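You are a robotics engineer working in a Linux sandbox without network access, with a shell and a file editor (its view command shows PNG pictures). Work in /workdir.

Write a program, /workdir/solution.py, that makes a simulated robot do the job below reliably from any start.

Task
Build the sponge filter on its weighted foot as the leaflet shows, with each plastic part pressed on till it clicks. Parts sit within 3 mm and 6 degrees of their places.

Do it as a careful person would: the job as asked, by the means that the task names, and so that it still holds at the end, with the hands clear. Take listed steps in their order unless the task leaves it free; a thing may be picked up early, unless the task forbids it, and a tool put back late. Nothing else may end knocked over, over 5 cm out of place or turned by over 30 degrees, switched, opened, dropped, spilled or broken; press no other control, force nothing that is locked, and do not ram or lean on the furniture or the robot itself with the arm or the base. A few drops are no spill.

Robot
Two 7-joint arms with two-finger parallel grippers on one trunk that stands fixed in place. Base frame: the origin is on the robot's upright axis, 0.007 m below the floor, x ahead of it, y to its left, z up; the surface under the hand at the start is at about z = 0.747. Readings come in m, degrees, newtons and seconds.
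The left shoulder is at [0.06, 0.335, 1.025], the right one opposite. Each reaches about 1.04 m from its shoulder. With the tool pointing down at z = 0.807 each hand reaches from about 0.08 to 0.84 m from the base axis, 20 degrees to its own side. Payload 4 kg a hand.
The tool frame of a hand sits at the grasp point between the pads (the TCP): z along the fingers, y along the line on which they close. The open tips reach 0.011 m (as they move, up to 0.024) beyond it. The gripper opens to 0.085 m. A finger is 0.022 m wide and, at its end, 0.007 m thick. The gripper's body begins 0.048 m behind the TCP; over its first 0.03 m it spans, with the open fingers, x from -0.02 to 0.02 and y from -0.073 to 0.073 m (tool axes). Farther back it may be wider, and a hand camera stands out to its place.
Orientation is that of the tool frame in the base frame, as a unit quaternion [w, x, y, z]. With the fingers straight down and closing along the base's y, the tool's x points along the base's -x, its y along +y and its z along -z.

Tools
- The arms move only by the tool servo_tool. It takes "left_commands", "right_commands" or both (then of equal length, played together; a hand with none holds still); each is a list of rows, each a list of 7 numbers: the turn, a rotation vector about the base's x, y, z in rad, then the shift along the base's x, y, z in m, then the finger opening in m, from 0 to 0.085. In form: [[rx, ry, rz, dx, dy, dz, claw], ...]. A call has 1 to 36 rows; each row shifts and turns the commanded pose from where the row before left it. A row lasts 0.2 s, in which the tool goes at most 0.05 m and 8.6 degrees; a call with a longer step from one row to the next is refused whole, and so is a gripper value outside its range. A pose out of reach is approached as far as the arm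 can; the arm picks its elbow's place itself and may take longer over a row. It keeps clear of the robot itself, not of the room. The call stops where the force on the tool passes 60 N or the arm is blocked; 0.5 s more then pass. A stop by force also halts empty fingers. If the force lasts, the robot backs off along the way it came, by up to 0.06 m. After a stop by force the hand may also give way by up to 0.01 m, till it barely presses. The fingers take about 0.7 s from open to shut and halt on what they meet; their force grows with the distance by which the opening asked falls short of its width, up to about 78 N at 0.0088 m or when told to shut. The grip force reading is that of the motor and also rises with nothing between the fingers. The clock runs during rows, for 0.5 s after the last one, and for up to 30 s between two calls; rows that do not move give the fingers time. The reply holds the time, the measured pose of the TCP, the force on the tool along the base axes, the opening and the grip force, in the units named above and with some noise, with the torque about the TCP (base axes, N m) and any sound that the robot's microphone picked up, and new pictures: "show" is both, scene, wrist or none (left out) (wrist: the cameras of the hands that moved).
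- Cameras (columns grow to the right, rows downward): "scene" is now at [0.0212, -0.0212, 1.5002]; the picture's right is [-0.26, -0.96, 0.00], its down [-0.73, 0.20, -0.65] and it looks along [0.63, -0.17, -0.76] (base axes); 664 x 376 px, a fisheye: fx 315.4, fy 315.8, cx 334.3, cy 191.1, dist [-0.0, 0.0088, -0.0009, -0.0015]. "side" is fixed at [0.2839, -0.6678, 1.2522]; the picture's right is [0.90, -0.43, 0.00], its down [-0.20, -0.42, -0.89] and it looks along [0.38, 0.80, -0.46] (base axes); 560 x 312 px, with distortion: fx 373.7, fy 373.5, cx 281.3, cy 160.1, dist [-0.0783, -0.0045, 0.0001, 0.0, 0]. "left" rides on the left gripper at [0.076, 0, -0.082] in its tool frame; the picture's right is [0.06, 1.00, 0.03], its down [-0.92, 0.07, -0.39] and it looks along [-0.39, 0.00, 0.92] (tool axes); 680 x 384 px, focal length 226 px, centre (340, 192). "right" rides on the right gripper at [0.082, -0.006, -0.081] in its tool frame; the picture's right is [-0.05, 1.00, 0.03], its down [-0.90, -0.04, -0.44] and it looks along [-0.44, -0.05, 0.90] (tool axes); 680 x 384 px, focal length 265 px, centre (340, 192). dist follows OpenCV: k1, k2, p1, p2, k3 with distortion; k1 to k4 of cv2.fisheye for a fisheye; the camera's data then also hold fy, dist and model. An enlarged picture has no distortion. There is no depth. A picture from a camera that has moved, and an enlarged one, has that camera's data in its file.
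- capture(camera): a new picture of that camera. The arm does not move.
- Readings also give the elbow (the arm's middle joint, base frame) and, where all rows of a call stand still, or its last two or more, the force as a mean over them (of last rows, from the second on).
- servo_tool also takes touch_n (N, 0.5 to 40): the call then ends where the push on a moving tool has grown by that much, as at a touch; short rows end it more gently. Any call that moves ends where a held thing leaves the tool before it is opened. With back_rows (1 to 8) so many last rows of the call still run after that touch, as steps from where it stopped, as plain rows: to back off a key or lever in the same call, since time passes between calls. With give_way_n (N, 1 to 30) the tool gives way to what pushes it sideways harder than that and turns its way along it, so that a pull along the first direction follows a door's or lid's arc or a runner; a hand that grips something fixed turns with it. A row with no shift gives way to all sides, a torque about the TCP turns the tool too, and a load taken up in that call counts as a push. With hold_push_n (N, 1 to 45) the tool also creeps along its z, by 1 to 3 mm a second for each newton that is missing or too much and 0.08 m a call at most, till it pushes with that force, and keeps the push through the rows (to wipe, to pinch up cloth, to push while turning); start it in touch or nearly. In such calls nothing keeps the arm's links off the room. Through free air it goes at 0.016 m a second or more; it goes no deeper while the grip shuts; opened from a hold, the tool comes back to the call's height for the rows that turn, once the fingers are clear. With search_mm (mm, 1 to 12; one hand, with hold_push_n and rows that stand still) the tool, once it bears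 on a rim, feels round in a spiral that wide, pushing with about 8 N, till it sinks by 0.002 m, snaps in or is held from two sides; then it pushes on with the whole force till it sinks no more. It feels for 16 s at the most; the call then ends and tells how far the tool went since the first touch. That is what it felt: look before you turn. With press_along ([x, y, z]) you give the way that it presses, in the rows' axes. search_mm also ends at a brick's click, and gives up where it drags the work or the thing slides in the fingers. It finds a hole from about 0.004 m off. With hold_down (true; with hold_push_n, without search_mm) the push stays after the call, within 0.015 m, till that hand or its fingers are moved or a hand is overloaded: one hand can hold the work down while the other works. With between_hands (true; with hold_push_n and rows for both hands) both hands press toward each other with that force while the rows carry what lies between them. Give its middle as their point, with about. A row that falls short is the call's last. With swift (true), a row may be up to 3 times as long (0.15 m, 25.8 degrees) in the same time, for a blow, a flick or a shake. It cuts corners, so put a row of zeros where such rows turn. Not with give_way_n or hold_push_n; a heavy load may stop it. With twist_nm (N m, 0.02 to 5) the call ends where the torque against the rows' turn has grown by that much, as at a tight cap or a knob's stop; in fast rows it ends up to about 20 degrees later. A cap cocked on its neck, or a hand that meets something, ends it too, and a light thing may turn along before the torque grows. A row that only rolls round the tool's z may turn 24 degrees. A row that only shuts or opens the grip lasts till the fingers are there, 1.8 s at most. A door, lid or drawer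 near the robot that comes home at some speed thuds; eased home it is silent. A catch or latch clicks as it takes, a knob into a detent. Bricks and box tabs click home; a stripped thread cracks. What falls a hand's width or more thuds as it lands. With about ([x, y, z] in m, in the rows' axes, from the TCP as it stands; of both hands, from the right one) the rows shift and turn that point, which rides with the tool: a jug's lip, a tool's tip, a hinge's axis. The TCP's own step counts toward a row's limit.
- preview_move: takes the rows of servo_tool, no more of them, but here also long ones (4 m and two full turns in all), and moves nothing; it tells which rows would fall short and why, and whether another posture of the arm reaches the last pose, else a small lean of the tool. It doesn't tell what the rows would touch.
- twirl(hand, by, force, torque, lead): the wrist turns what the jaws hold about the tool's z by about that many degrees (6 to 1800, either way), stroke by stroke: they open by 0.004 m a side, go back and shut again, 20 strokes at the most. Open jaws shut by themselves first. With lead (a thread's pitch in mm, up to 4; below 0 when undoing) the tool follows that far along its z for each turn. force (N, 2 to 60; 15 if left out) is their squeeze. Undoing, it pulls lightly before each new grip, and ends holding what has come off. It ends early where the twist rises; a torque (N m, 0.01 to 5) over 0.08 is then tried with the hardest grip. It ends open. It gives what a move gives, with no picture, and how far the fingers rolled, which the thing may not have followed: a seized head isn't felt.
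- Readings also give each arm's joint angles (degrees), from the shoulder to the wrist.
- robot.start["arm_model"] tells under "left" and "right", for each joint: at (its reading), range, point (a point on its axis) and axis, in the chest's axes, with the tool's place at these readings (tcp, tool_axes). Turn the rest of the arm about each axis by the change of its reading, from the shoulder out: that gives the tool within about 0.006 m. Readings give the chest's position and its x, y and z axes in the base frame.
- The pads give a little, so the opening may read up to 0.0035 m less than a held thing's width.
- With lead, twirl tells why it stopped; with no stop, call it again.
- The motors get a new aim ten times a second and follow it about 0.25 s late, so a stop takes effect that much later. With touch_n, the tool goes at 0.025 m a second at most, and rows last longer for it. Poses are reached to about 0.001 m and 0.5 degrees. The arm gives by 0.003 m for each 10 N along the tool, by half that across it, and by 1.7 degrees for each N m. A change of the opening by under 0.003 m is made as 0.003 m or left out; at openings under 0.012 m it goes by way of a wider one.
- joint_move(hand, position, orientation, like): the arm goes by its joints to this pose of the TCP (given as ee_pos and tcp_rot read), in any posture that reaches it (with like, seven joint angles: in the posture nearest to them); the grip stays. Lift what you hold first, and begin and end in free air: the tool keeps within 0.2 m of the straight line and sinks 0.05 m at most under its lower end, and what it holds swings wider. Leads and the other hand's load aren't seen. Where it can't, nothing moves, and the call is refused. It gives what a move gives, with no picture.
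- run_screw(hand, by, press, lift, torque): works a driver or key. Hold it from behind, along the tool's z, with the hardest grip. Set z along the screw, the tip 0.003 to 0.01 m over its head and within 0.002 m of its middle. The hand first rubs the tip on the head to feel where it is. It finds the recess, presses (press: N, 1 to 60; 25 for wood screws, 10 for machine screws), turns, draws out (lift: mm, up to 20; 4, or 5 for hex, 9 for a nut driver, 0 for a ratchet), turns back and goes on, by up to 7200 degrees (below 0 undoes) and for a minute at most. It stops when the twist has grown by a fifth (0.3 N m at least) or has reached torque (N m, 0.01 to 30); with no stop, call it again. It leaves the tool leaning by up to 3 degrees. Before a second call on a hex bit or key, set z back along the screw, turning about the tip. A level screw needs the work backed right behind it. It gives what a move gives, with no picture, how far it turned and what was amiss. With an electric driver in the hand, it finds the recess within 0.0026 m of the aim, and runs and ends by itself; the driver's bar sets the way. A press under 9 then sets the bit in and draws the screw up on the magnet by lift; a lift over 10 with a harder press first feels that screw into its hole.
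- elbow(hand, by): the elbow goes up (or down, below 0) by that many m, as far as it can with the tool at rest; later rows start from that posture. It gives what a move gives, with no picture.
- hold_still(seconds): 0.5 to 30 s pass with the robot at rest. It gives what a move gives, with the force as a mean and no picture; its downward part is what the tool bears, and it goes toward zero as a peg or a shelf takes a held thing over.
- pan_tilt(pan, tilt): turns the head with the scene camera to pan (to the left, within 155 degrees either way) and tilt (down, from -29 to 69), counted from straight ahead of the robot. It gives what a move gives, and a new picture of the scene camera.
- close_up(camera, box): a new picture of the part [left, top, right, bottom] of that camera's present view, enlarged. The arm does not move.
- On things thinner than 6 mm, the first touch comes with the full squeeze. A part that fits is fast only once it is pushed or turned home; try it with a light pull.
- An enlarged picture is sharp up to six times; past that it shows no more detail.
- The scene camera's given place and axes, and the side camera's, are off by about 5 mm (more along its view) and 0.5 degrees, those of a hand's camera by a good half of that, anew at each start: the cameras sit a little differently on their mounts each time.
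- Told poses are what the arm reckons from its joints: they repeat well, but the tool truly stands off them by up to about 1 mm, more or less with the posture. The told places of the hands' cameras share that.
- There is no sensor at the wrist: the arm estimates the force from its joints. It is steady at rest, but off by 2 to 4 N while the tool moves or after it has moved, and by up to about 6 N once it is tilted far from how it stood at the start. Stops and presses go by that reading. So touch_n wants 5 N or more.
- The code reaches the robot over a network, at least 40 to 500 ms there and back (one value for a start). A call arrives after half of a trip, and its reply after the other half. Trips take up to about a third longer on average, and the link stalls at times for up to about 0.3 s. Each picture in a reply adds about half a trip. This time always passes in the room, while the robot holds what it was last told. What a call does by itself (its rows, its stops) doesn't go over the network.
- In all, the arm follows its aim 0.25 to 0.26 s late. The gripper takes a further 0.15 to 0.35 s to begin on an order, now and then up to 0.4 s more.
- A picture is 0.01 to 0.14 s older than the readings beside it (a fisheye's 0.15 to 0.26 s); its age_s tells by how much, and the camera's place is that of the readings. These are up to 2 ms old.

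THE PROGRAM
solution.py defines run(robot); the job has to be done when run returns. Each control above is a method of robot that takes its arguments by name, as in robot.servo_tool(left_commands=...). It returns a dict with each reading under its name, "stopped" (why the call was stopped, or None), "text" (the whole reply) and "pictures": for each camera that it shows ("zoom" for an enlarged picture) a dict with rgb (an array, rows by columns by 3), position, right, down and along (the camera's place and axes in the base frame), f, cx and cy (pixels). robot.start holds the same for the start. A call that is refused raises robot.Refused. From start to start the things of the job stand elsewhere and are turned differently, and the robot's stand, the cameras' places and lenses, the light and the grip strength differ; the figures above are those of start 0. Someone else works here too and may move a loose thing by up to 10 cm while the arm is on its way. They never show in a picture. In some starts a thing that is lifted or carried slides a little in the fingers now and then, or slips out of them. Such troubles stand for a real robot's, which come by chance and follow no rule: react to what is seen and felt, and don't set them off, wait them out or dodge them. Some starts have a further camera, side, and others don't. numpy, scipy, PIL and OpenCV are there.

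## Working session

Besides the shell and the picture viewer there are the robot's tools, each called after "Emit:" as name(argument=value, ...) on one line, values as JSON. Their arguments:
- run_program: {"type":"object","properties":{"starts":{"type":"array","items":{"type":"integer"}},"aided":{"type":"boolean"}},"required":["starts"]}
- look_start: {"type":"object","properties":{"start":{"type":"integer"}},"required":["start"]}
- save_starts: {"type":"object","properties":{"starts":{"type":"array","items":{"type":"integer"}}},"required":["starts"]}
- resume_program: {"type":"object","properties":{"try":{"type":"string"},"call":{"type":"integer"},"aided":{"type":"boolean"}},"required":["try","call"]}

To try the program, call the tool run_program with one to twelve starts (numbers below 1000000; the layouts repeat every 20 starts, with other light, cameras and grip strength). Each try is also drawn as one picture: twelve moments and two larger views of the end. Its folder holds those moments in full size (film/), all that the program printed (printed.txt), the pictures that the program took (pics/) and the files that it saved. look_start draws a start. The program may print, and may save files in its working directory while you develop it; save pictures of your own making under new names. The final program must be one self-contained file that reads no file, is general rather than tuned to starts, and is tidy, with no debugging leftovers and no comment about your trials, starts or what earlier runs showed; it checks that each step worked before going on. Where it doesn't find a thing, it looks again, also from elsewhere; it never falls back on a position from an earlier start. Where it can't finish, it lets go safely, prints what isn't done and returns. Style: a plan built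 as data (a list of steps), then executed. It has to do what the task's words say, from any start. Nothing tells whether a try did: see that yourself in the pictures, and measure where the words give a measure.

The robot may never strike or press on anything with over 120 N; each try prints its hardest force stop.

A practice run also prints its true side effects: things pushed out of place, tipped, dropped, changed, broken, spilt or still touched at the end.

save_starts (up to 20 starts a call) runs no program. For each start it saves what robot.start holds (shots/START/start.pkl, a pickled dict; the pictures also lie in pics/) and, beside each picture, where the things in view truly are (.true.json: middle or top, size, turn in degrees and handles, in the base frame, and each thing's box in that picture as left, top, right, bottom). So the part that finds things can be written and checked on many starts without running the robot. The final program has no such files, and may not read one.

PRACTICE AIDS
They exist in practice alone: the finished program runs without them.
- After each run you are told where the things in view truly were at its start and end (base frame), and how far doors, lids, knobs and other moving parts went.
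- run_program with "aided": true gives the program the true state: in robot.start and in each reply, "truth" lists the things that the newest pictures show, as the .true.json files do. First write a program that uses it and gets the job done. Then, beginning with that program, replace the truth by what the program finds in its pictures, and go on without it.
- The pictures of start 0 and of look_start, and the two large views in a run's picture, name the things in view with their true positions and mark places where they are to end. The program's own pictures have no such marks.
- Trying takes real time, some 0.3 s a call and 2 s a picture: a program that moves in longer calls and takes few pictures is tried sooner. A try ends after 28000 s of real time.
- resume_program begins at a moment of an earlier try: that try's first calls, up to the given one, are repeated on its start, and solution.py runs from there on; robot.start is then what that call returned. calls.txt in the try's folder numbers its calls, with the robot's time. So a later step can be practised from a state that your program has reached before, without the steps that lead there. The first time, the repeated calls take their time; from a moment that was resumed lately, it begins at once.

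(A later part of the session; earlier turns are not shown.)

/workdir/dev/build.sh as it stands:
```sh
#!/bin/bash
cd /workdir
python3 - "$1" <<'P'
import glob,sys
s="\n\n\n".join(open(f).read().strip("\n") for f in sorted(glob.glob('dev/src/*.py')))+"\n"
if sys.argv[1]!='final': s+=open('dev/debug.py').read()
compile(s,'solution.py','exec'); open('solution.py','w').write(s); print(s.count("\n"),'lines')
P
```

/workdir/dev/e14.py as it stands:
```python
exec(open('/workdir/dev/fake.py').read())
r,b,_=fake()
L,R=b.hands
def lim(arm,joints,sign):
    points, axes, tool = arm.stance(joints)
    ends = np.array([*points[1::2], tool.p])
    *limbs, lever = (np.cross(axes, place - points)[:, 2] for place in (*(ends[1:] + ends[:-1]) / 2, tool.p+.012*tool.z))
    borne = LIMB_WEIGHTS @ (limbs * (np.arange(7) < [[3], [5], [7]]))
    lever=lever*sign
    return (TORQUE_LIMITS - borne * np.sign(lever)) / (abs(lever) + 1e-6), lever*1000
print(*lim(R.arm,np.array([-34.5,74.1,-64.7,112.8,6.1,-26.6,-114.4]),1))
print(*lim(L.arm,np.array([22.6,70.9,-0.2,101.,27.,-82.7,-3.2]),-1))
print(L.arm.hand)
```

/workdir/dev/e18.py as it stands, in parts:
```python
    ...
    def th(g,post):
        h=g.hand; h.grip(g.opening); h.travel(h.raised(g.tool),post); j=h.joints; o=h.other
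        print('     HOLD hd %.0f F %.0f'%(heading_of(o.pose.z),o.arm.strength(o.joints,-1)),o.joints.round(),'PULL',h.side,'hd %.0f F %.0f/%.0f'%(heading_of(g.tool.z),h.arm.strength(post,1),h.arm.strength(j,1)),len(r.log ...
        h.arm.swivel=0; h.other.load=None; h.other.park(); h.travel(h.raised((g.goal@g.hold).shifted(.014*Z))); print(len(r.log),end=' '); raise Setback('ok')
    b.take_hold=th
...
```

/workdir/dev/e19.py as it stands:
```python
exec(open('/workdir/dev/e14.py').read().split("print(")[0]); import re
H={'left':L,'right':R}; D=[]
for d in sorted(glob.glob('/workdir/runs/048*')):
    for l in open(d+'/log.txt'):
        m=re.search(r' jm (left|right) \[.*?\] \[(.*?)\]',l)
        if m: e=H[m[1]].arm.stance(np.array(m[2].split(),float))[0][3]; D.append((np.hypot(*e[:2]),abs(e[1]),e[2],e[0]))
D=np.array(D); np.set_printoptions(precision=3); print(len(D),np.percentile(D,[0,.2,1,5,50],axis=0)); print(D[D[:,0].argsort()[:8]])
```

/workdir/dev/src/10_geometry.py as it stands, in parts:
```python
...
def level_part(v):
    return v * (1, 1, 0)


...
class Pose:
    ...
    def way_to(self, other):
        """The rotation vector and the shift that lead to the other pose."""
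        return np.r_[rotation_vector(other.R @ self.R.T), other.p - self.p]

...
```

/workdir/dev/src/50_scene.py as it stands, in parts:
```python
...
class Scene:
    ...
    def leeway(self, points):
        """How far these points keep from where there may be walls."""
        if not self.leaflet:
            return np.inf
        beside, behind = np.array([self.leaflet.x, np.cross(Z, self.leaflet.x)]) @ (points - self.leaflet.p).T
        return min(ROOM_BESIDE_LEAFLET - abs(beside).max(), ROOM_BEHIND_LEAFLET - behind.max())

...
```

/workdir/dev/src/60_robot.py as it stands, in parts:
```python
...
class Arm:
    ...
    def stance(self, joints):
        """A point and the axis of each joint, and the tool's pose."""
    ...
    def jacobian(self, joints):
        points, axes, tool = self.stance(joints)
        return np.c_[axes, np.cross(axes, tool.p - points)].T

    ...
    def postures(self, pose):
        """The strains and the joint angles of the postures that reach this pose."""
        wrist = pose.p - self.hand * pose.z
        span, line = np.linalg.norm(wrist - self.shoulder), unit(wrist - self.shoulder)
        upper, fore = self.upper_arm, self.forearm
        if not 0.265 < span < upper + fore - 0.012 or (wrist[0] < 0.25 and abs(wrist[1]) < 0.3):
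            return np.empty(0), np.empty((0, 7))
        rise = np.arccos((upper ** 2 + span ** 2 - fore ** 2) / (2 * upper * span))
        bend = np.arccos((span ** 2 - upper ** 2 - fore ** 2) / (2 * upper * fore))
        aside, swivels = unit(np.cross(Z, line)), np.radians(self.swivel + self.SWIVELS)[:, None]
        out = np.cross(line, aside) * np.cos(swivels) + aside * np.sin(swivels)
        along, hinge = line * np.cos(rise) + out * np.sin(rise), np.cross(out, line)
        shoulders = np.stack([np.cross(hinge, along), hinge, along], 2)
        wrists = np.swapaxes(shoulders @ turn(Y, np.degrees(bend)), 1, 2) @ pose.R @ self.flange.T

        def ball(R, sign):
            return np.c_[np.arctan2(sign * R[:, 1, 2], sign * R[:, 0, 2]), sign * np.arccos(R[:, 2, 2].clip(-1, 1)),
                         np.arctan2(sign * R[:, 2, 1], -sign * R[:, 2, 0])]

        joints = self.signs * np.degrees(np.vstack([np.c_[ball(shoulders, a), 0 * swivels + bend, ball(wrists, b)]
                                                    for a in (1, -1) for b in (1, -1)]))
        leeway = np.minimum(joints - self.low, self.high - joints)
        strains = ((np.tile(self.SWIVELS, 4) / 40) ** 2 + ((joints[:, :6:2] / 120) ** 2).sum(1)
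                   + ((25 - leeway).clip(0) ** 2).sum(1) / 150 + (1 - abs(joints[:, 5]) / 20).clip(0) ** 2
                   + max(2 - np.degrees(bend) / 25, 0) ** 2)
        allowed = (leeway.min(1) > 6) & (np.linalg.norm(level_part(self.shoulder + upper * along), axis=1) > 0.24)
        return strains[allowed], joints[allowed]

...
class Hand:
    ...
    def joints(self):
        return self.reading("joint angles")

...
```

```bash
cd /workdir && python3 - <<'E'
import sys; sys.path.insert(0,'/workdir/dev'); from ed import *
sub(60,'''        allowed = (leeway.min(1) > 6) & (np.linalg.norm(level_part(self.shoulder + upper * along), axis=1) > 0.24)
''','''        elbow_room = np.linalg.norm(level_part(self.shoulder + upper * along), axis=1)
        allowed = (leeway.min(1) > 6) & np.tile(elbow_room > 0.3, 4)
''')
E
python3 dev/e19.py; python3 dev/e14.py; OMP_NUM_THREADS=1 timeout 570 python3 dev/e18.py | cut -c1-135 | grep -A1 -E "048_|028_|034_|start22"
```

```text
2854 [[ 0.15   0.004  0.977 -0.035]
 [ 0.217  0.038  1.048 -0.033]
 [ 0.273  0.079  1.078 -0.033]
 [ 0.308  0.138  1.127 -0.033]
 [ 0.453  0.332  1.313  0.335]]
[[0.15  0.023 1.299 0.149]
 [0.2   0.068 1.328 0.188]
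 [0.201 0.063 1.323 0.191]
 [0.213 0.03  1.182 0.211]
 [0.213 0.099 1.352 0.189]
 [0.213 0.103 1.356 0.187]
 [0.218 0.116 1.365 0.185]
 [0.218 0.096 1.347 0.196]]
[39000000.        51.        47.5      291.8       59.7       59.7   604021.9] [   0.  -371.6 -542.3 -125.6  123.  -123.1   -0. ]
[39000000.        91.3      275.8      134.3      474.6       41.5   588804.4] [  0.  728.6 150.5 331.2  19.5 320.9   0. ]
0.309499996504083
028_start21 [59. 14.] PUSH right hd 90 F 50 [ 22.  62.  11.  83.  71. -88. -36.] elb [ 41. -20. 122.] apart 35 11 1.0s
     HOLD hd 97 F 50 [ 17.  79.   5.  67.  80. -89. -35.] PULL left hd -48 F 55/38 7 11 ok 4.5s
028_start23 [64.  5.] PUSH right hd 90 F 53 [  9.  63.   6.  75.  82. -90. -42.] elb [ 43. -28. 121.] apart 38 9 0.9s
     HOLD hd 86 F 48 [  9.  75.   5.  75.  78. -89. -30.] PULL left hd -49 F 51/50 6 10 ok 4.4s
028_start26 [ 72. -21.] PUSH left hd -70 F 51 [ 26.  65.   6.  70.  54. -64. -38.] elb [ 41.  17. 120.] apart 36 9 1.1s
     HOLD hd -72 F 49 [ 25.  78.   5.  63.  53. -69. -33.] PULL right hd 33 F 50/53 8 12 ok 4.9s
034_start25 [68. -9.] PUSH left hd -80 F 51 [ 13.  63.   6.  79.  71. -81. -38.] elb [ 43.  25. 121.] apart 38 8 1.0s
     HOLD hd -80 F 48 [ 13.  76.   5.  74.  69. -83. -30.] PULL right hd 45 F 49/47 6 10 ok 4.7s
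034_start35 [70. -2.] PUSH left hd -80 F 52 [  7.  65.   6.  75.  76. -85. -40.] elb [ 44.  29. 120.] apart 36 10 1.1s
     HOLD hd -77 F 47 [  7.  76.   5.  74.  71. -85. -30.] PULL right hd 48 F 44/44 7 11 ok 4.9s
034_start38 [ 74. -11.] PUSH left hd -70 F 51 [ 17.  64.   6.  74.  60. -71. -39.] elb [ 42.  23. 121.] apart 36 9 1.1s
     HOLD hd -72 F 49 [ 16.  77.   5.  66.  61. -75. -34.] PULL right hd 43 F 43/40 8 12 ok 5.0s
040_start22 [68. 10.] PUSH right hd 80 F 51 [ 15.  63.   6.  77.  70. -80. -39.] elb [ 43. -24. 121.] apart 35 9 1.0s
     HOLD hd 82 F 49 [ 14.  77.   5.  68.  70. -83. -34.] PULL left hd -43 F 50/50 6 10 ok 4.7s
--
048_start56 [62. 18.] PUSH right hd 90 F 53 [ 21.  66.   6.  72.  73. -81. -42.] elb [ 42. -20. 120.] apart 41 10 0.9s
     HOLD hd 83 F 47 [ 25.  76.  10.  76.  59. -84. -29.] PULL left hd -42 F 54/40 7 11 ok 4.8s
048_start64 [ 74. -23.] PUSH left hd -70 F 51 [ 25.  68.   0.  64.  57. -58. -39.] elb [ 42.  17. 118.] apart 36 10 1.1s
     HOLD hd -66 F 47 [ 28.  79.   5.  63.  44. -64. -30.] PULL right hd 29 F 47/50 7 11 ok 4.6s
048_start67 [70. 17.] PUSH right hd 80 F 55 [ 20.  66.   6.  67.  67. -74. -44.] elb [ 42. -20. 119.] apart 37 11 1.3s
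     HOLD hd 69 F 47 [ 26.  75.  10.  76.  47. -76. -28.] PULL left hd -36 F 51/54 7 11 ok 4.9s
048_start68 [67.  5.] PUSH right hd 80 F 50 [ 10.  62.   6.  82.  73. -84. -37.] elb [ 43. -27. 122.] apart 39 9 1.1s
     HOLD hd 77 F 47 [ 16.  75.  15.  81.  62. -92. -29.] PULL left hd -48 F 49/50 7 11 ok 4.7s
048_start69 [61.  8.] PUSH right hd 90 F 51 [ 13.  61.   6.  81.  79. -88. -37.] elb [ 42. -26. 123.] apart 38 9 0.9s
     HOLD hd 93 F 49 [ 11.  76.   5.  72.  81. -90. -33.] PULL left hd -52 F 52/39 7 11 ok 4.6s
048_start70 [69. -5.] PUSH left hd -80 F 52 [  9.  63.   6.  76.  74. -83. -41.] elb [ 43.  27. 121.] apart 35 9 1.1s
     HOLD hd -77 F 48 [ 10.  75.   5.  75.  69. -84. -30.] PULL right hd 48 F 47/47 7 11 ok 4.8s
048_start71 [70.  4.] PUSH right hd 80 F 53 [  8.  64.   6.  75.  75. -84. -41.] elb [ 44. -28. 121.] apart 36 9 1.1s
     HOLD hd 80 F 49 [  7.  77.   5.  69.  74. -85. -34.] PULL left hd -45 F 44/44 7 11 ok 4.7s
048_start72 [70. -3.] PUSH left hd -80 F 53 [  7.  63.   6.  74.  76. -84. -43.] elb [ 43.  29. 121.] apart 36 10 1.1s
     HOLD hd -78 F 49 [  7.  75.   5.  72.  73. -85. -33.] PULL right hd 47 F 43/44 8 12 ok 4.9s
048_start73 [ 65. -11.] PUSH left hd -90 F 54 [ 14.  66.   6.  70.  78. -86. -44.] elb [ 44.  24. 119.] apart 34 9 0.9s
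     HOLD hd -80 F 47 [ 21.  76.  15.  79.  59. -90. -30.] PULL right hd 45 F 51/45 8 12 ok 4.7s
048_start74 [59. -5.] PUSH right hd 90 F 50 [-23.  66. -33.  88. -67.  70. 143.] elb [ 41. -49. 120.] apart 43 10 0.8s
     HOLD hd -42 F 47 [  8.  77. -27. 120.  24. -92.  30.] PULL right hd 83 F 51/45 7 12 ok 5.9s
048_start75 [70. -2.] PUSH left hd -80 F 52 [  7.  64.   6.  75.  76. -85. -40.] elb [ 44.  29. 121.] apart 36 10 1.1s
     HOLD hd -76 F 47 [  7.  76.   5.  75.  71. -85. -29.] PULL right hd 49 F 45/44 7 11 ok 4.7s
048_start77 [63.  3.] PUSH right hd 90 F 51 [  7.  63.   6.  79.  83. -91. -39.] elb [ 43. -29. 122.] apart 38 9 0.9s
     HOLD hd 104 F 54 [  1.  84. -10.  50. -75.  92. 133.] PULL left hd -51 F 51/48 9 12 ok 5.1s
```

```bash
cd /workdir && python3 - <<'E'
import sys; sys.path.insert(0,'/workdir/dev'); from ed import *
sub(60,'elbow_room > 0.3','elbow_room > 0.2')
sub('/workdir/dev/e18.py',"j=h.joints; o=h.other\n","j=h.joints; o=h.other\n        for k in range(10): j=j+np.degrees(np.linalg.lstsq(h.arm.jacobian(j),h.arm.stance(j)[2].way_to(g.tool)/(10-k),rcond=.01)[0])\n")
sub('/workdir/dev/e18.py',"o.joints.round(),'PULL'","'PULL',post.round(),j[4:].round()")
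E
OMP_NUM_THREADS=1 timeout 570 python3 dev/e18.py > v/e18.txt; grep HOLD v/e18.txt | cut -c1-150; grep PUSH v/e18.txt | grep -o "elb.*" | sort | head -3
```

```text
     HOLD hd 97 F 50 PULL [ -47.   72.  -65.  129.   14.  -30. -117.] [  20.  -30. -122.] left hd -48 F 55/45 7 11 ok 4.5s
     HOLD hd 86 F 48 PULL [ -32.   71.  -66.  119.    4.  -31. -114.] [   6.  -30. -116.] left hd -49 F 51/50 6 10 ok 4.5s
     HOLD hd -72 F 49 PULL [ -45.   71.  -66.  114.    2.  -28. -114.] [   4.  -27. -115.] right hd 33 F 50/49 8 12 ok 5.1s
     HOLD hd -80 F 48 PULL [ -34.   73.  -65.  114.    7.  -28. -116.] [   9.  -27. -117.] right hd 45 F 49/49 6 10 ok 4.8s
     HOLD hd -77 F 47 PULL [ -29.   78.  -67.  108.   11.  -28. -116.] [  14.  -28. -118.] right hd 48 F 44/42 7 11 ok 4.8s
     HOLD hd -72 F 49 PULL [ -37.   76.  -69.  105.   11.  -21. -117.] [  16.  -21. -121.] right hd 43 F 43/41 8 12 ok 4.9s
     HOLD hd 82 F 49 PULL [ -36.   72.  -65.  116.    5.  -30. -115.] [   7.  -29. -116.] left hd -43 F 50/49 6 10 ok 4.8s
     HOLD hd -111 F 53 PULL [ -36.   72.  -66.  125.   11.  -29. -116.] [  16.  -29. -120.] right hd 54 F 53/48 6 9 ok 5.0s
     HOLD hd 83 F 47 PULL [ -49.   72.  -65.  126.   12.  -29. -117.] [  17.  -29. -121.] left hd -42 F 54/46 7 11 ok 5.0s
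     HOLD hd 87 F 48 PULL [ -28.   72.  -65.  116.    3.  -32. -114.] [   4.  -31. -114.] left hd -48 F 50/49 6 10 ok 4.4s
     HOLD hd 77 F 47 PULL [ -31.   72.  -66.  113.    4.  -27. -115.] [   7.  -26. -116.] left hd -48 F 49/49 7 11 ok 4.7s
     HOLD hd 94 F 49 PULL [ -39.   71.  -66.  123.   10.  -27. -117.] [  15.  -26. -121.] left hd -51 F 52/46 6 10 ok 4.7s
     HOLD hd 79 F 49 PULL [ -29.   78.  -67.  109.    8.  -31. -114.] [  11.  -30. -115.] left hd -46 F 44/43 7 11 ok 4.6s
     HOLD hd -78 F 48 PULL [ -29.   77.  -68.  108.    8.  -27. -114.] [  11.  -27. -116.] right hd 47 F 43/42 7 12 ok 4.7s
     HOLD hd -80 F 47 PULL [ -38.   72.  -65.  120.    7.  -31. -115.] [  10.  -30. -117.] right hd 45 F 51/51 7 11 ok 4.8s
     HOLD hd -112 F 53 PULL [ -35.   72.  -65.  125.   10.  -31. -116.] [  14.  -30. -119.] right hd 53 F 53/51 6 9 ok 5.0s
     HOLD hd 83 F 47 PULL [ -49.   72.  -65.  126.   13.  -30. -117.] [  18.  -30. -121.] left hd -42 F 54/47 7 11 ok 5.0s
     HOLD hd -66 F 47 PULL [ -46.   75.  -70.  113.   -6.  -31. -104.] [  -5.  -30. -103.] right hd 29 F 47/46 7 11 ok 4.8s
     HOLD hd 69 F 47 PULL [ -42.   71.  -66.  117.    2.  -31. -114.] [   4.  -31. -114.] left hd -36 F 51/50 7 11 ok 5.0s
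     HOLD hd 77 F 47 PULL [ -31.   72.  -66.  113.    4.  -27. -115.] [   7.  -26. -116.] left hd -48 F 49/49 7 11 ok 4.9s
     HOLD hd 93 F 49 PULL [ -39.   71.  -66.  122.   11.  -26. -117.] [  16.  -26. -122.] left hd -52 F 52/45 7 11 ok 4.9s
     HOLD hd -77 F 48 PULL [ -31.   72.  -66.  109.    4.  -23. -115.] [   7.  -23. -116.] right hd 48 F 47/45 7 11 ok 5.0s
     HOLD hd 80 F 49 PULL [ -29.   78.  -67.  110.    7.  -32. -114.] [  10.  -32. -115.] left hd -45 F 44/42 7 11 ok 4.9s
     HOLD hd -78 F 49 PULL [ -30.   80.  -72.  108.    0.  -28. -104.] [   2.  -28. -105.] right hd 47 F 43/43 8 12 ok 5.0s
     HOLD hd -80 F 47 PULL [ -39.   72.  -65.  120.    8.  -30. -116.] [  11.  -29. -118.] right hd 45 F 51/51 8 12 ok 4.9s
     HOLD hd -42 F 47 PULL [-35.  71. -60.  98. -32.  29. -62.] [-34.  31. -59.] right hd 83 F 51/46 8 13 ok 6.0s
     HOLD hd -76 F 47 PULL [ -29.   78.  -67.  108.   11.  -27. -116.] [  15.  -27. -118.] right hd 49 F 45/43 7 11 ok 4.7s
     HOLD hd 104 F 54 PULL [ -31.   71.  -66.  119.    6.  -30. -115.] [   8.  -30. -117.] left hd -51 F 51/51 9 12 ok 5.1s
elb [ 23.  -0. 122.] apart 35 6 1.3s
elb [ 24.  -0. 122.] apart 35 6 1.2s
elb [ 24.  -0. 122.] apart 35 6 1.3s
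```

```bash
cd /workdir
dev/build.sh final && python3 dev/unused.py; dev/build.sh
```

```text
2175 lines
unused run 2160
unused local eye edges 174
2176 lines; over 120: 0 max 120
['        def is_open(a, b):', '        if is_open(0, 1):', '            shut = next((leg for leg in zip(chain, chain[1:]) if not is_open(*leg)), None)']
2282 lines
```

Emit:
run_program(starts=[325,330,331,332,333,334,335,336,337,338,339,340])

```text
start 325: the program ran to its end; ended at 1944 s after 1151 calls; force stops 0; side effects: none; picture: runs/057_start325/film.png
truly, at the start (base frame, m): weighted filter foot middle [0.676, -0.086, 0.747], turned 21.0 degrees; ceramic ring middle [0.628, 0.18, 0.752], turned 38.0 degrees; coarse sponge middle [0.857, 0.219, 0.76], turned -74.0 degrees; fine sponge middle [0.724, 0.161, 0.756], turned 2.0 degrees; air stone middle [0.736, -0.353, 0.748], turned -155.0 degrees; slotted core middle [0.744, -0.265, 0.792], turned 29.0 degrees; sponge cap middle [0.606, -0.311, 0.763], turned 54.0 degrees; lift tube middle [0.753, -0.179, 0.752], turned -154.0 degrees; outlet spout middle [0.677, -0.263, 0.754], turned 119.0 degrees; air inlet middle [0.577, -0.151, 0.741], turned -109.0 degrees; teal t-shirt middle [0.687, -0.538, 0.768], its own corners (two of the hem, then the upper outer ends) [[0.7, -0.602, 0.734], [0.663, -0.543, 0.734], [0.719, -0.437, 0.734], [0.731, -0.522, 0.734]], the middle of its top edge [0.712, -0.527, 0.809], 17% lying open; tube board middle [0.659, -0.247, 0.741], turned -85.0 degrees
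truly, at the end (base frame, m): weighted filter foot middle [0.676, -0.087, 0.747], turned 21.0 degrees; ceramic ring middle [0.677, -0.086, 0.759], turned 10.0 degrees; coarse sponge middle [0.677, -0.087, 0.787], turned -90.0 degrees; fine sponge middle [0.677, -0.087, 0.819], turned -23.0 degrees; air stone middle [0.677, -0.086, 0.846], turned -145.0 degrees; slotted core middle [0.676, -0.087, 0.799], turned 58.0 degrees; sponge cap middle [0.676, -0.087, 0.855], turned 61.0 degrees; lift tube middle [0.676, -0.087, 0.894], turned -122.0 degrees; outlet spout middle [0.681, -0.081, 0.932], turned 49.0 degrees; air inlet middle [0.676, -0.087, 0.957], turned 151.0 degrees; teal t-shirt middle [0.687, -0.538, 0.768], its own corners (two of the hem, then the upper outer ends) [[0.7, -0.602, 0.734], [0.663, -0.543, 0.734], [0.719, -0.437, 0.734], [0.731, -0.522, 0.734]], the middle of its top edge [0.712, -0.527, 0.809], 17% lying open
The slotted core is home.
The ceramic ring is home.
The coarse sponge is home.
The fine sponge is home.
The air stone is home.
The sponge cap is home.
The lift tube is home.
The outlet spout does not click; the part under it is turned over.
The lift tube is home.
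The outlet spout is home.
The air inlet is home.
The sponge filter is built.

start 330: the program ran to its end; ended at 1976 s after 1043 calls; force stops 0; side effects: none; picture: runs/057_start330/film.png
truly, at the start (base frame, m): weighted filter foot middle [0.694, -0.051, 0.757], turned 26.0 degrees; ceramic ring middle [0.699, 0.08, 0.762], turned 15.0 degrees; coarse sponge middle [0.754, 0.188, 0.761], turned -7.0 degrees; fine sponge middle [0.537, 0.137, 0.766], turned 97.0 degrees; air stone middle [0.683, -0.384, 0.767], turned 91.0 degrees; slotted core middle [0.648, -0.354, 0.802], turned 167.0 degrees; sponge cap middle [0.598, -0.308, 0.773], turned 47.0 degrees; lift tube middle [0.717, -0.211, 0.753], turned 145.0 degrees; outlet spout middle [0.491, -0.338, 0.763], turned 167.0 degrees; air inlet middle [0.529, -0.313, 0.76], turned 66.0 degrees; tube board middle [0.606, -0.307, 0.751], turned -112.0 degrees; sponge board middle [0.616, 0.162, 0.747], turned -95.0 degrees; teal t-shirt middle [0.684, -0.578, 0.778], its own corners (two of the hem, then the upper outer ends) [[0.707, -0.638, 0.744], [0.661, -0.586, 0.744], [0.699, -0.472, 0.744], [0.724, -0.555, 0.744]], the middle of its top edge [0.706, -0.563, 0.819], 17% lying open; sponge filter leaflet middle [0.882, -0.099, 0.875], turned -90.0 degrees
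truly, at the end (base frame, m): weighted filter foot middle [0.693, -0.051, 0.757], turned 26.0 degrees; ceramic ring middle [0.693, -0.052, 0.769], turned 4.0 degrees; coarse sponge middle [0.694, -0.052, 0.797], turned -25.0 degrees; fine sponge middle [0.694, -0.051, 0.829], turned 89.0 degrees; air stone middle [0.692, -0.051, 0.856], turned 127.0 degrees; slotted core middle [0.693, -0.051, 0.809], turned 180.0 degrees; sponge cap middle [0.693, -0.051, 0.865], turned 78.0 degrees; lift tube middle [0.693, -0.051, 0.904], turned -163.0 degrees; outlet spout middle [0.696, -0.044, 0.942], turned 69.0 degrees; air inlet middle [0.693, -0.051, 0.967], turned -116.0 degrees; tube board middle [0.606, -0.307, 0.751], turned -112.0 degrees; teal t-shirt middle [0.684, -0.578, 0.778], its own corners (two of the hem, then the upper outer ends) [[0.707, -0.638, 0.744], [0.661, -0.586, 0.744], [0.699, -0.472, 0.744], [0.724, -0.555, 0.744]], the middle of its top edge [0.706, -0.563, 0.819], 17% lying open
The slotted core is home.
The ceramic ring is home.
The coarse sponge is home.
The fine sponge is home.
The air stone is home.
The sponge cap is home.
The lift tube is home.
The outlet spout does not click; the part under it is turned over.
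The lift tube is home.
The outlet spout is home.
The air inlet is home.
The sponge filter is built.

start 331: the program ran to its end; ended at 2138 s after 1053 calls; force stops 0; side effects: none; picture: runs/057_start331/film.png
truly, at the start (base frame, m): weighted filter foot middle [0.7, 0.037, 0.755], turned 158.0 degrees; ceramic ring middle [0.567, 0.151, 0.76], turned -55.0 degrees; coarse sponge middle [0.533, 0.249, 0.768], turned -67.0 degrees; fine sponge middle [0.66, 0.31, 0.763], turned 113.0 degrees; air stone middle [0.628, -0.198, 0.765], turned 0.0 degrees; slotted core middle [0.749, -0.269, 0.8], turned -77.0 degrees; sponge cap middle [0.794, -0.108, 0.762], turned 31.0 degrees; lift tube middle [0.764, -0.201, 0.76], turned -63.0 degrees; outlet spout middle [0.704, -0.302, 0.755], turned 16.0 degrees; air inlet middle [0.619, -0.135, 0.758], turned -77.0 degrees; sponge board middle [0.64, 0.211, 0.745], turned -69.0 degrees; tube board middle [0.697, -0.204, 0.749], turned -99.0 degrees; teal t-shirt middle [0.806, -0.464, 0.776], its own corners (two of the hem, then the upper outer ends) [[0.837, -0.521, 0.742], [0.785, -0.476, 0.742], [0.806, -0.358, 0.742], [0.843, -0.436, 0.742]], the middle of its top edge [0.826, -0.446, 0.818], 17% lying open
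truly, at the end (base frame, m): weighted filter foot middle [0.701, 0.036, 0.755], turned 158.0 degrees; ceramic ring middle [0.701, 0.037, 0.767], turned -51.0 degrees; coarse sponge middle [0.701, 0.037, 0.795], turned -91.0 degrees; fine sponge middle [0.701, 0.037, 0.827], turned -33.0 degrees; air stone middle [0.702, 0.036, 0.854], turned 6.0 degrees; slotted core middle [0.701, 0.036, 0.807], turned -34.0 degrees; sponge cap middle [0.701, 0.036, 0.863], turned 63.0 degrees; lift tube middle [0.701, 0.036, 0.902], turned 26.0 degrees; outlet spout middle [0.697, 0.042, 0.94], turned 124.0 degrees; air inlet middle [0.701, 0.036, 0.965], turned -142.0 degrees
The slotted core is home.
The ceramic ring is home.
The coarse sponge is home.
The fine sponge is home.
The air stone is home.
The sponge cap is home.
The lift tube is home.
The outlet spout does not click; the part under it is turned over.
The lift tube is home.
The outlet spout is home.
The air inlet is home.
The sponge filter is built.

start 332: the program ran to its end; ended at 1663 s after 801 calls; force stops 0; side effects: none; picture: runs/057_start332/film.png
truly, at the start (base frame, m): weighted filter foot middle [0.703, -0.028, 0.76], turned 144.0 degrees; ceramic ring middle [0.592, 0.147, 0.765], turned -155.0 degrees; coarse sponge middle [0.7, 0.07, 0.773], turned -71.0 degrees; fine sponge middle [0.589, 0.048, 0.769], turned -102.0 degrees; air stone middle [0.699, -0.312, 0.77], turned -76.0 degrees; slotted core middle [0.701, -0.376, 0.805], turned -60.0 degrees; sponge cap middle [0.566, -0.307, 0.776], turned 76.0 degrees; lift tube middle [0.636, -0.392, 0.765], turned -132.0 degrees; outlet spout middle [0.496, -0.258, 0.758], turned -47.0 degrees; air inlet middle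 [0.771, -0.281, 0.754], turned 86.0 degrees; tube board middle [0.651, -0.319, 0.755], turned -93.0 degrees; sponge board middle [0.665, 0.117, 0.751], turned -76.0 degrees; teal t-shirt middle [0.743, -0.595, 0.781], its own corners (two of the hem, then the upper outer ends) [[0.767, -0.656, 0.748], [0.72, -0.604, 0.748], [0.756, -0.49, 0.748], [0.783, -0.572, 0.747]], the middle of its top edge [0.765, -0.58, 0.823], 17% lying open; orange towel middle [0.767, 0.385, 0.767], its own corners [[0.674, 0.396, 0.747], [0.714, 0.305, 0.747], [0.781, 0.265, 0.749], [0.86, 0.458, 0.747]], 23% lying open
truly, at the end (base frame, m): weighted filter foot middle [0.702, -0.028, 0.76], turned 144.0 degrees; ceramic ring middle [0.702, -0.028, 0.772], turned -94.0 degrees; coarse sponge middle [0.702, -0.028, 0.8], turned -64.0 degrees; fine sponge middle [0.702, -0.028, 0.832], turned -102.0 degrees; air stone middle [0.702, -0.028, 0.86], turned -52.0 degrees; slotted core middle [0.702, -0.028, 0.813], turned -63.0 degrees; sponge cap middle [0.702, -0.028, 0.869], turned 87.0 degrees; lift tube middle [0.702, -0.028, 0.908], turned -143.0 degrees; outlet spout middle [0.709, -0.032, 0.946], turned -29.0 degrees; air inlet middle [0.702, -0.028, 0.971], turned -141.0 degrees; tube board middle [0.651, -0.319, 0.755], turned -92.0 degrees
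The slotted core is home.
The ceramic ring is home.
The coarse sponge is home.
The fine sponge is home.
The air stone is home.
The sponge cap is home.
The lift tube is home.
The outlet spout is home.
The air inlet is home.
The sponge filter is built.

start 333: the program ran to its end; ended at 1819 s after 1099 calls; force stops 0; side effects: none; picture: runs/057_start333/film.png
truly, at the start (base frame, m): weighted filter foot middle [0.65, -0.11, 0.748], turned 170.0 degrees; ceramic ring middle [0.562, 0.117, 0.753], turned 141.0 degrees; coarse sponge middle [0.674, 0.032, 0.761], turned 83.0 degrees; fine sponge middle [0.774, 0.162, 0.752], turned -4.0 degrees; air stone middle [0.703, -0.359, 0.758], turned -59.0 degrees; slotted core middle [0.674, -0.365, 0.793], turned 122.0 degrees; sponge cap middle [0.577, -0.329, 0.764], turned -103.0 degrees; lift tube middle [0.548, -0.374, 0.753], turned 48.0 degrees; outlet spout middle [0.543, -0.481, 0.746], turned -77.0 degrees; air inlet middle [0.715, -0.421, 0.742], turned -15.0 degrees; tube board middle [0.607, -0.334, 0.742], turned -99.0 degrees; teal t-shirt middle [0.676, -0.611, 0.769], its own corners (two of the hem, then the upper outer ends) [[0.695, -0.673, 0.735], [0.653, -0.619, 0.735], [0.696, -0.507, 0.735], [0.717, -0.591, 0.735]], the middle of its top edge [0.699, -0.598, 0.811], 17% lying open; sponge board middle [0.653, 0.076, 0.738], turned -102.0 degrees
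truly, at the end (base frame, m): weighted filter foot middle [0.651, -0.108, 0.748], turned 170.0 degrees; ceramic ring middle [0.651, -0.108, 0.76], turned 142.0 degrees; coarse sponge middle [0.651, -0.108, 0.788], turned 64.0 degrees; fine sponge middle [0.651, -0.108, 0.82], turned -15.0 degrees; air stone middle [0.652, -0.109, 0.847], turned -53.0 degrees; slotted core middle [0.651, -0.108, 0.8], turned 123.0 degrees; sponge cap middle [0.651, -0.108, 0.856], turned -94.0 degrees; lift tube middle [0.651, -0.108, 0.895], turned -142.0 degrees; outlet spout middle [0.658, -0.105, 0.933], turned 30.0 degrees; air inlet middle [0.651, -0.108, 0.958], turned -41.0 degrees; tube board middle [0.607, -0.334, 0.742], turned -99.0 degrees
The slotted core is home.
The ceramic ring is home.
The coarse sponge is home.
The fine sponge is home.
The air stone is home.
The sponge cap is home.
The lift tube is home.
The outlet spout does not click; the part under it is turned over.
The lift tube is home.
The outlet spout is home.
The air inlet is home.
The sponge filter is built.

start 334: the program ran to its end; ended at 1851 s after 1254 calls; force stops 0; side effects: none; picture: runs/057_start334/film.png
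truly, at the start (base frame, m): weighted filter foot middle [0.587, -0.052, 0.751], turned 48.0 degrees; ceramic ring middle [0.699, 0.182, 0.756], turned 14.0 degrees; coarse sponge middle [0.758, 0.074, 0.76], turned -180.0 degrees; fine sponge middle [0.578, 0.188, 0.76], turned 150.0 degrees; air stone middle [0.677, -0.219, 0.761], turned -10.0 degrees; slotted core middle [0.693, -0.312, 0.796], turned 140.0 degrees; sponge cap middle [0.542, -0.173, 0.758], turned 171.0 degrees; lift tube middle [0.556, -0.294, 0.756], turned -17.0 degrees; outlet spout middle [0.615, -0.348, 0.758], turned 136.0 degrees; air inlet middle [0.659, -0.202, 0.754], turned 150.0 degrees; tube board middle [0.615, -0.291, 0.745], turned -75.0 degrees; sponge board middle [0.642, 0.136, 0.741], turned -98.0 degrees; teal t-shirt middle [0.679, -0.547, 0.772], its own corners (two of the hem, then the upper outer ends) [[0.7, -0.609, 0.738], [0.656, -0.555, 0.738], [0.696, -0.442, 0.738], [0.72, -0.525, 0.738]], the middle of its top edge [0.702, -0.533, 0.813], 17% lying open
truly, at the end (base frame, m): weighted filter foot middle [0.589, -0.051, 0.751], turned 50.0 degrees; ceramic ring middle [0.589, -0.051, 0.763], turned 47.0 degrees; coarse sponge middle [0.589, -0.051, 0.791], turned 145.0 degrees; fine sponge middle [0.589, -0.051, 0.823], turned 175.0 degrees; air stone middle [0.588, -0.052, 0.85], turned 41.0 degrees; slotted core middle [0.589, -0.051, 0.803], turned 145.0 degrees; sponge cap middle [0.589, -0.051, 0.859], turned 171.0 degrees; lift tube middle [0.589, -0.051, 0.898], turned -150.0 degrees; outlet spout middle [0.593, -0.045, 0.936], turned 60.0 degrees; air inlet middle [0.589, -0.051, 0.961], turned -107.0 degrees; tube board middle [0.615, -0.291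, 0.745], turned -75.0 degrees; teal t-shirt middle [0.679, -0.547, 0.772], its own corners (two of the hem, then the upper outer ends) [[0.7, -0.609, 0.738], [0.656, -0.555, 0.738], [0.696, -0.442, 0.738], [0.72, -0.525, 0.738]], the middle of its top edge [0.702, -0.533, 0.813], 17% lying open
The slotted core is home.
The ceramic ring is home.
The coarse sponge is home.
The fine sponge is home.
The air stone is home.
The sponge cap is home.
The lift tube is home.
The outlet spout does not click; the part under it is turned over.
The lift tube is home.
The outlet spout is home.
The air inlet is home.
The sponge filter is built.

start 335: the program ran to its end; ended at 1299 s after 786 calls; force stops 0; side effects: none; picture: runs/057_start335/film.png
truly, at the start (base frame, m): weighted filter foot middle [0.697, -0.024, 0.746], turned -4.0 degrees; ceramic ring middle [0.616, 0.198, 0.751], turned -153.0 degrees; coarse sponge middle [0.768, 0.216, 0.759], turned 166.0 degrees; fine sponge middle [0.686, 0.282, 0.755], turned -114.0 degrees; air stone middle [0.708, -0.335, 0.756], turned 39.0 degrees; slotted core middle [0.728, -0.275, 0.791], turned -132.0 degrees; sponge cap middle [0.582, -0.179, 0.762], turned -114.0 degrees; lift tube middle [0.649, -0.171, 0.751], turned 92.0 degrees; outlet spout middle [0.558, -0.308, 0.753], turned 109.0 degrees; air inlet middle [0.614, -0.213, 0.749], turned 32.0 degrees; tube board middle [0.664, -0.251, 0.741], turned -99.0 degrees; teal t-shirt middle [0.731, -0.535, 0.767], its own corners (two of the hem, then the upper outer ends) [[0.749, -0.597, 0.734], [0.707, -0.542, 0.733], [0.752, -0.431, 0.734], [0.772, -0.514, 0.733]], the middle of its top edge [0.754, -0.521, 0.809], 17% lying open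; sponge board middle [0.717, 0.201, 0.737], turned -103.0 degrees
truly, at the end (base frame, m): weighted filter foot middle [0.697, -0.025, 0.746], turned -3.0 degrees; ceramic ring middle [0.696, -0.026, 0.758], turned -129.0 degrees; coarse sponge middle [0.696, -0.025, 0.786], turned 176.0 degrees; fine sponge middle [0.697, -0.025, 0.818], turned -64.0 degrees; air stone middle [0.696, -0.025, 0.845], turned 44.0 degrees; slotted core middle [0.697, -0.025, 0.798], turned -79.0 degrees; sponge cap middle [0.697, -0.025, 0.854], turned -111.0 degrees; lift tube middle [0.697, -0.025, 0.893], turned 93.0 degrees; outlet spout middle [0.693, -0.019, 0.932], turned 120.0 degrees; air inlet middle [0.697, -0.025, 0.957], turned -141.0 degrees
The slotted core is home.
The ceramic ring is home.
The coarse sponge is home.
The fine sponge is home.
The air stone is home.
The sponge cap is home.
The lift tube is home.
The outlet spout is home.
The air inlet is home.
The sponge filter is built.

start 336: the program ran to its end; ended at 1605 s after 833 calls; force stops 0; side effects: none; picture: runs/057_start336/film.png
truly, at the start (base frame, m): weighted filter foot middle [0.624, 0.177, 0.744], turned -45.0 degrees; ceramic ring middle [0.59, 0.319, 0.749], turned 142.0 degrees; coarse sponge middle [0.735, 0.276, 0.753], turned 96.0 degrees; fine sponge middle [0.673, 0.451, 0.753], turned 143.0 degrees; air stone middle [0.743, 0.035, 0.754], turned 152.0 degrees; slotted core middle [0.805, -0.035, 0.789], turned -154.0 degrees; sponge cap middle [0.657, -0.003, 0.76], turned -167.0 degrees; lift tube middle [0.676, -0.088, 0.749], turned 65.0 degrees; outlet spout middle [0.611, -0.161, 0.742], turned 93.0 degrees; air inlet middle [0.67, -0.168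, 0.747], turned 30.0 degrees; sponge board middle [0.633, 0.369, 0.735], turned -80.0 degrees; tube board middle [0.716, -0.052, 0.739], turned -61.0 degrees; orange towel middle [0.669, 0.625, 0.751], its own corners [[0.576, 0.618, 0.731], [0.632, 0.536, 0.731], [0.705, 0.51, 0.733], [0.747, 0.714, 0.731]], 23% lying open; sponge filter leaflet middle [0.918, 0.228, 0.863], turned -81.0 degrees; teal t-shirt middle [0.828, -0.343, 0.765], its own corners (two of the hem, then the upper outer ends) [[0.863, -0.398, 0.732], [0.808, -0.356, 0.732], [0.821, -0.237, 0.732], [0.863, -0.312, 0.731]], the middle of its top edge [0.847, -0.324, 0.807], 17% lying open
truly, at the end (base frame, m): weighted filter foot middle [0.623, 0.177, 0.744], turned -45.0 degrees; ceramic ring middle [0.623, 0.176, 0.756], turned 131.0 degrees; coarse sponge middle [0.623, 0.177, 0.784], turned 124.0 degrees; fine sponge middle [0.623, 0.177, 0.816], turned 89.0 degrees; air stone middle [0.622, 0.177, 0.843], turned -166.0 degrees; slotted core middle [0.623, 0.177, 0.796], turned -134.0 degrees; sponge cap middle [0.623, 0.177, 0.853], turned -173.0 degrees; lift tube middle [0.623, 0.177, 0.892], turned -145.0 degrees; outlet spout middle [0.62, 0.183, 0.93], turned 120.0 degrees; air inlet middle [0.623, 0.177, 0.955], turned -141.0 degrees; sponge board middle [0.633, 0.369, 0.735], turned -80.0 degrees
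The slotted core is home.
The ceramic ring is home.
The coarse sponge is home.
The fine sponge is home.
The air stone is home.
The sponge cap is home.
The lift tube is home.
The outlet spout is home.
The air inlet is home.
The sponge filter is built.

start 337: the program ran to its end; ended at 1322 s after 817 calls; force stops 0; side effects: none; picture: runs/057_start337/film.png
truly, at the start (base frame, m): weighted filter foot middle [0.617, 0.01, 0.752], turned 172.0 degrees; ceramic ring middle [0.527, 0.202, 0.757], turned 150.0 degrees; coarse sponge middle [0.709, 0.29, 0.765], turned -134.0 degrees; fine sponge middle [0.554, 0.323, 0.761], turned 19.0 degrees; air stone middle [0.581, -0.158, 0.762], turned 41.0 degrees; slotted core middle [0.638, -0.215, 0.797], turned -136.0 degrees; sponge cap middle [0.654, -0.091, 0.768], turned -103.0 degrees; lift tube middle [0.755, -0.238, 0.748], turned -178.0 degrees; outlet spout middle [0.541, -0.268, 0.752], turned 67.0 degrees; air inlet middle [0.521, -0.189, 0.755], turned 116.0 degrees; tube board middle [0.595, -0.169, 0.746], turned -89.0 degrees; sponge board middle [0.613, 0.27, 0.742], turned -96.0 degrees; teal t-shirt middle [0.68, -0.459, 0.773], its own corners (two of the hem, then the upper outer ends) [[0.704, -0.519, 0.739], [0.657, -0.468, 0.739], [0.692, -0.353, 0.739], [0.719, -0.435, 0.739]], the middle of its top edge [0.702, -0.443, 0.815], 17% lying open; sponge filter leaflet middle [0.862, -0.031, 0.871], turned -90.0 degrees
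truly, at the end (base frame, m): weighted filter foot middle [0.617, 0.01, 0.752], turned 172.0 degrees; ceramic ring middle [0.617, 0.01, 0.764], turned 121.0 degrees; coarse sponge middle [0.617, 0.011, 0.792], turned -125.0 degrees; fine sponge middle [0.617, 0.011, 0.824], turned 25.0 degrees; air stone middle [0.617, 0.01, 0.851], turned 43.0 degrees; slotted core middle [0.617, 0.01, 0.804], turned -136.0 degrees; sponge cap middle [0.617, 0.01, 0.86], turned -87.0 degrees; lift tube middle [0.617, 0.01, 0.899], turned -116.0 degrees; outlet spout middle [0.611, 0.015, 0.937], turned 140.0 degrees; air inlet middle [0.617, 0.01, 0.962], turned -143.0 degrees; teal t-shirt middle [0.68, -0.459, 0.773], its own corners (two of the hem, then the upper outer ends) [[0.704, -0.519, 0.739], [0.657, -0.468, 0.739], [0.692, -0.353, 0.739], [0.719, -0.435, 0.739]], the middle of its top edge [0.702, -0.443, 0.815], 17% lying open; sponge board middle [0.613, 0.27, 0.742], turned -96.0 degrees
The slotted core is home.
The ceramic ring is home.
The coarse sponge is home.
The fine sponge is home.
The air stone is home.
The sponge cap is home.
The lift tube is home.
The outlet spout is home.
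The air inlet is home.
The sponge filter is built.

start 338: the program ran to its end; ended at 1734 s after 1077 calls; force stops 0; side effects: none; picture: runs/057_start338/film.png
truly, at the start (base frame, m): weighted filter foot middle [0.741, -0.113, 0.759], turned -100.0 degrees; ceramic ring middle [0.688, 0.025, 0.764], turned 6.0 degrees; coarse sponge middle [0.712, 0.134, 0.772], turned 104.0 degrees; fine sponge middle [0.82, 0.146, 0.768], turned -148.0 degrees; air stone middle [0.724, -0.259, 0.769], turned 28.0 degrees; slotted core middle [0.765, -0.402, 0.804], turned -3.0 degrees; sponge cap middle [0.7, -0.365, 0.775], turned -179.0 degrees; lift tube middle [0.758, -0.282, 0.764], turned -85.0 degrees; outlet spout middle [0.684, -0.431, 0.759], turned -9.0 degrees; air inlet middle [0.63, -0.354, 0.762], turned 62.0 degrees; tube board middle [0.718, -0.333, 0.754], turned -100.0 degrees; teal t-shirt middle [0.775, -0.624, 0.78], its own corners (two of the hem, then the upper outer ends) [[0.792, -0.687, 0.747], [0.751, -0.631, 0.747], [0.798, -0.52, 0.747], [0.816, -0.604, 0.746]], the middle of its top edge [0.798, -0.611, 0.822], 17% lying open
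truly, at the end (base frame, m): weighted filter foot middle [0.74, -0.113, 0.759], turned -99.0 degrees; ceramic ring middle [0.739, -0.113, 0.771], turned 24.0 degrees; coarse sponge middle [0.739, -0.113, 0.799], turned 90.0 degrees; fine sponge middle [0.739, -0.113, 0.831], turned -153.0 degrees; air stone middle [0.739, -0.113, 0.858], turned 70.0 degrees; slotted core middle [0.74, -0.113, 0.811], turned 51.0 degrees; sponge cap middle [0.74, -0.113, 0.867], turned -180.0 degrees; lift tube middle [0.74, -0.113, 0.907], turned -126.0 degrees; outlet spout middle [0.735, -0.107, 0.945], turned 130.0 degrees; air inlet middle [0.74, -0.113, 0.97], turned -147.0 degrees
The slotted core is home.
The ceramic ring is home.
The coarse sponge is home.
The fine sponge is home.
The air stone is home.
The sponge cap is home.
The lift tube is home.
The outlet spout does not click; the part under it is turned over.
The lift tube is home.
The outlet spout is home.
The air inlet is home.
The sponge filter is built.

start 339: the program ran to its end; ended at 1857 s after 1077 calls; force stops 0; side effects: none; picture: runs/057_start339/film.png
truly, at the start (base frame, m): weighted filter foot middle [0.65, 0.032, 0.756], turned -156.0 degrees; ceramic ring middle [0.561, 0.336, 0.761], turned -13.0 degrees; coarse sponge middle [0.643, 0.213, 0.769], turned 17.0 degrees; fine sponge middle [0.547, 0.236, 0.765], turned -115.0 degrees; air stone middle [0.535, -0.193, 0.757], turned -69.0 degrees; slotted core middle [0.718, -0.141, 0.801], turned 116.0 degrees; sponge cap middle [0.597, -0.062, 0.772], turned 165.0 degrees; lift tube middle [0.722, -0.104, 0.762], turned 83.0 degrees; outlet spout middle [0.614, -0.237, 0.754], turned -175.0 degrees; air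 inlet middle [0.658, -0.174, 0.759], turned -31.0 degrees; sponge board middle [0.649, 0.265, 0.747], turned -101.0 degrees; tube board middle [0.639, -0.125, 0.751], turned -71.0 degrees; teal t-shirt middle [0.713, -0.423, 0.777], its own corners (two of the hem, then the upper outer ends) [[0.736, -0.484, 0.744], [0.691, -0.432, 0.744], [0.729, -0.318, 0.744], [0.754, -0.4, 0.743]], the middle of its top edge [0.736, -0.408, 0.819], 17% lying open; sponge filter leaflet middle [0.922, 0.036, 0.875], turned -89.0 degrees
truly, at the end (base frame, m): weighted filter foot middle [0.649, 0.032, 0.756], turned -156.0 degrees; ceramic ring middle [0.649, 0.031, 0.768], turned 32.0 degrees; coarse sponge middle [0.649, 0.032, 0.796], turned 62.0 degrees; fine sponge middle [0.65, 0.032, 0.828], turned -122.0 degrees; air stone middle [0.65, 0.032, 0.856], turned 6.0 degrees; slotted core middle [0.649, 0.032, 0.809], turned 143.0 degrees; sponge cap middle [0.649, 0.032, 0.865], turned 167.0 degrees; lift tube middle [0.649, 0.032, 0.904], turned 49.0 degrees; outlet spout middle [0.654, 0.037, 0.942], turned 50.0 degrees; air inlet middle [0.649, 0.032, 0.967], turned -143.0 degrees; teal t-shirt middle [0.713, -0.423, 0.777], its own corners (two of the hem, then the upper outer ends) [[0.736, -0.484, 0.744], [0.691, -0.432, 0.744], [0.729, -0.318, 0.744], [0.754, -0.4, 0.743]], the middle of its top edge [0.736, -0.408, 0.819], 17% lying open
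The slotted core is home.
The ceramic ring is home.
The coarse sponge is home.
The fine sponge is home.
Setback: the air stone is not in the fingers.
The air stone is home.
The sponge cap is home.
The lift tube is home.
The outlet spout does not click; the part under it is turned over.
The lift tube is home.
The outlet spout is home.
The air inlet is home.
The sponge filter is built.

start 340: the program ran to its end; ended at 1867 s after 848 calls; force stops 0; side effects: none; picture: runs/057_start340/film.png
truly, at the start (base frame, m): weighted filter foot middle [0.699, 0.025, 0.761], turned 95.0 degrees; ceramic ring middle [0.561, 0.247, 0.766], turned -110.0 degrees; coarse sponge middle [0.662, 0.219, 0.774], turned -134.0 degrees; fine sponge middle [0.729, 0.312, 0.77], turned -41.0 degrees; air stone middle [0.606, -0.201, 0.771], turned 71.0 degrees; slotted core middle [0.719, -0.184, 0.806], turned -46.0 degrees; sponge cap middle [0.671, -0.136, 0.777], turned -17.0 degrees; lift tube middle [0.765, -0.148, 0.766], turned -162.0 degrees; outlet spout middle [0.631, -0.271, 0.761], turned -8.0 degrees; air inlet middle [0.646, -0.063, 0.755], turned -101.0 degrees; teal t-shirt middle [0.768, -0.436, 0.782], its own corners (two of the hem, then the upper outer ends) [[0.795, -0.494, 0.749], [0.745, -0.446, 0.748], [0.774, -0.33, 0.749], [0.806, -0.41, 0.748]], the middle of its top edge [0.788, -0.419, 0.824], 17% lying open; tube board middle [0.669, -0.159, 0.756], turned -80.0 degrees; sponge board middle [0.662, 0.269, 0.752], turned -83.0 degrees
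truly, at the end (base frame, m): weighted filter foot middle [0.7, 0.025, 0.761], turned 95.0 degrees; ceramic ring middle [0.7, 0.025, 0.773], turned -119.0 degrees; coarse sponge middle [0.7, 0.025, 0.801], turned -137.0 degrees; fine sponge middle [0.7, 0.026, 0.833], turned -71.0 degrees; air stone middle [0.7, 0.026, 0.86], turned 47.0 degrees; slotted core middle [0.7, 0.025, 0.813], turned -23.0 degrees; sponge cap middle [0.7, 0.025, 0.869], turned -3.0 degrees; lift tube middle [0.7, 0.025, 0.908], turned -135.0 degrees; outlet spout middle [0.697, 0.032, 0.947], turned 115.0 degrees; air inlet middle [0.7, 0.025, 0.972], turned 9.0 degrees
truly, parts that move: window handle turns from 0 (shut) to 90 (open) degrees: 0 at the start, 0 to 0 on the way, 0 at the end
The slotted core is home.
The ceramic ring is home.
The coarse sponge is home.
The fine sponge is home.
The air stone is home.
The sponge cap is home.
The lift tube is home.
The outlet spout is home.
Setback: the air inlet is no longer where it was.
The air inlet is home.
The sponge filter is built.
```

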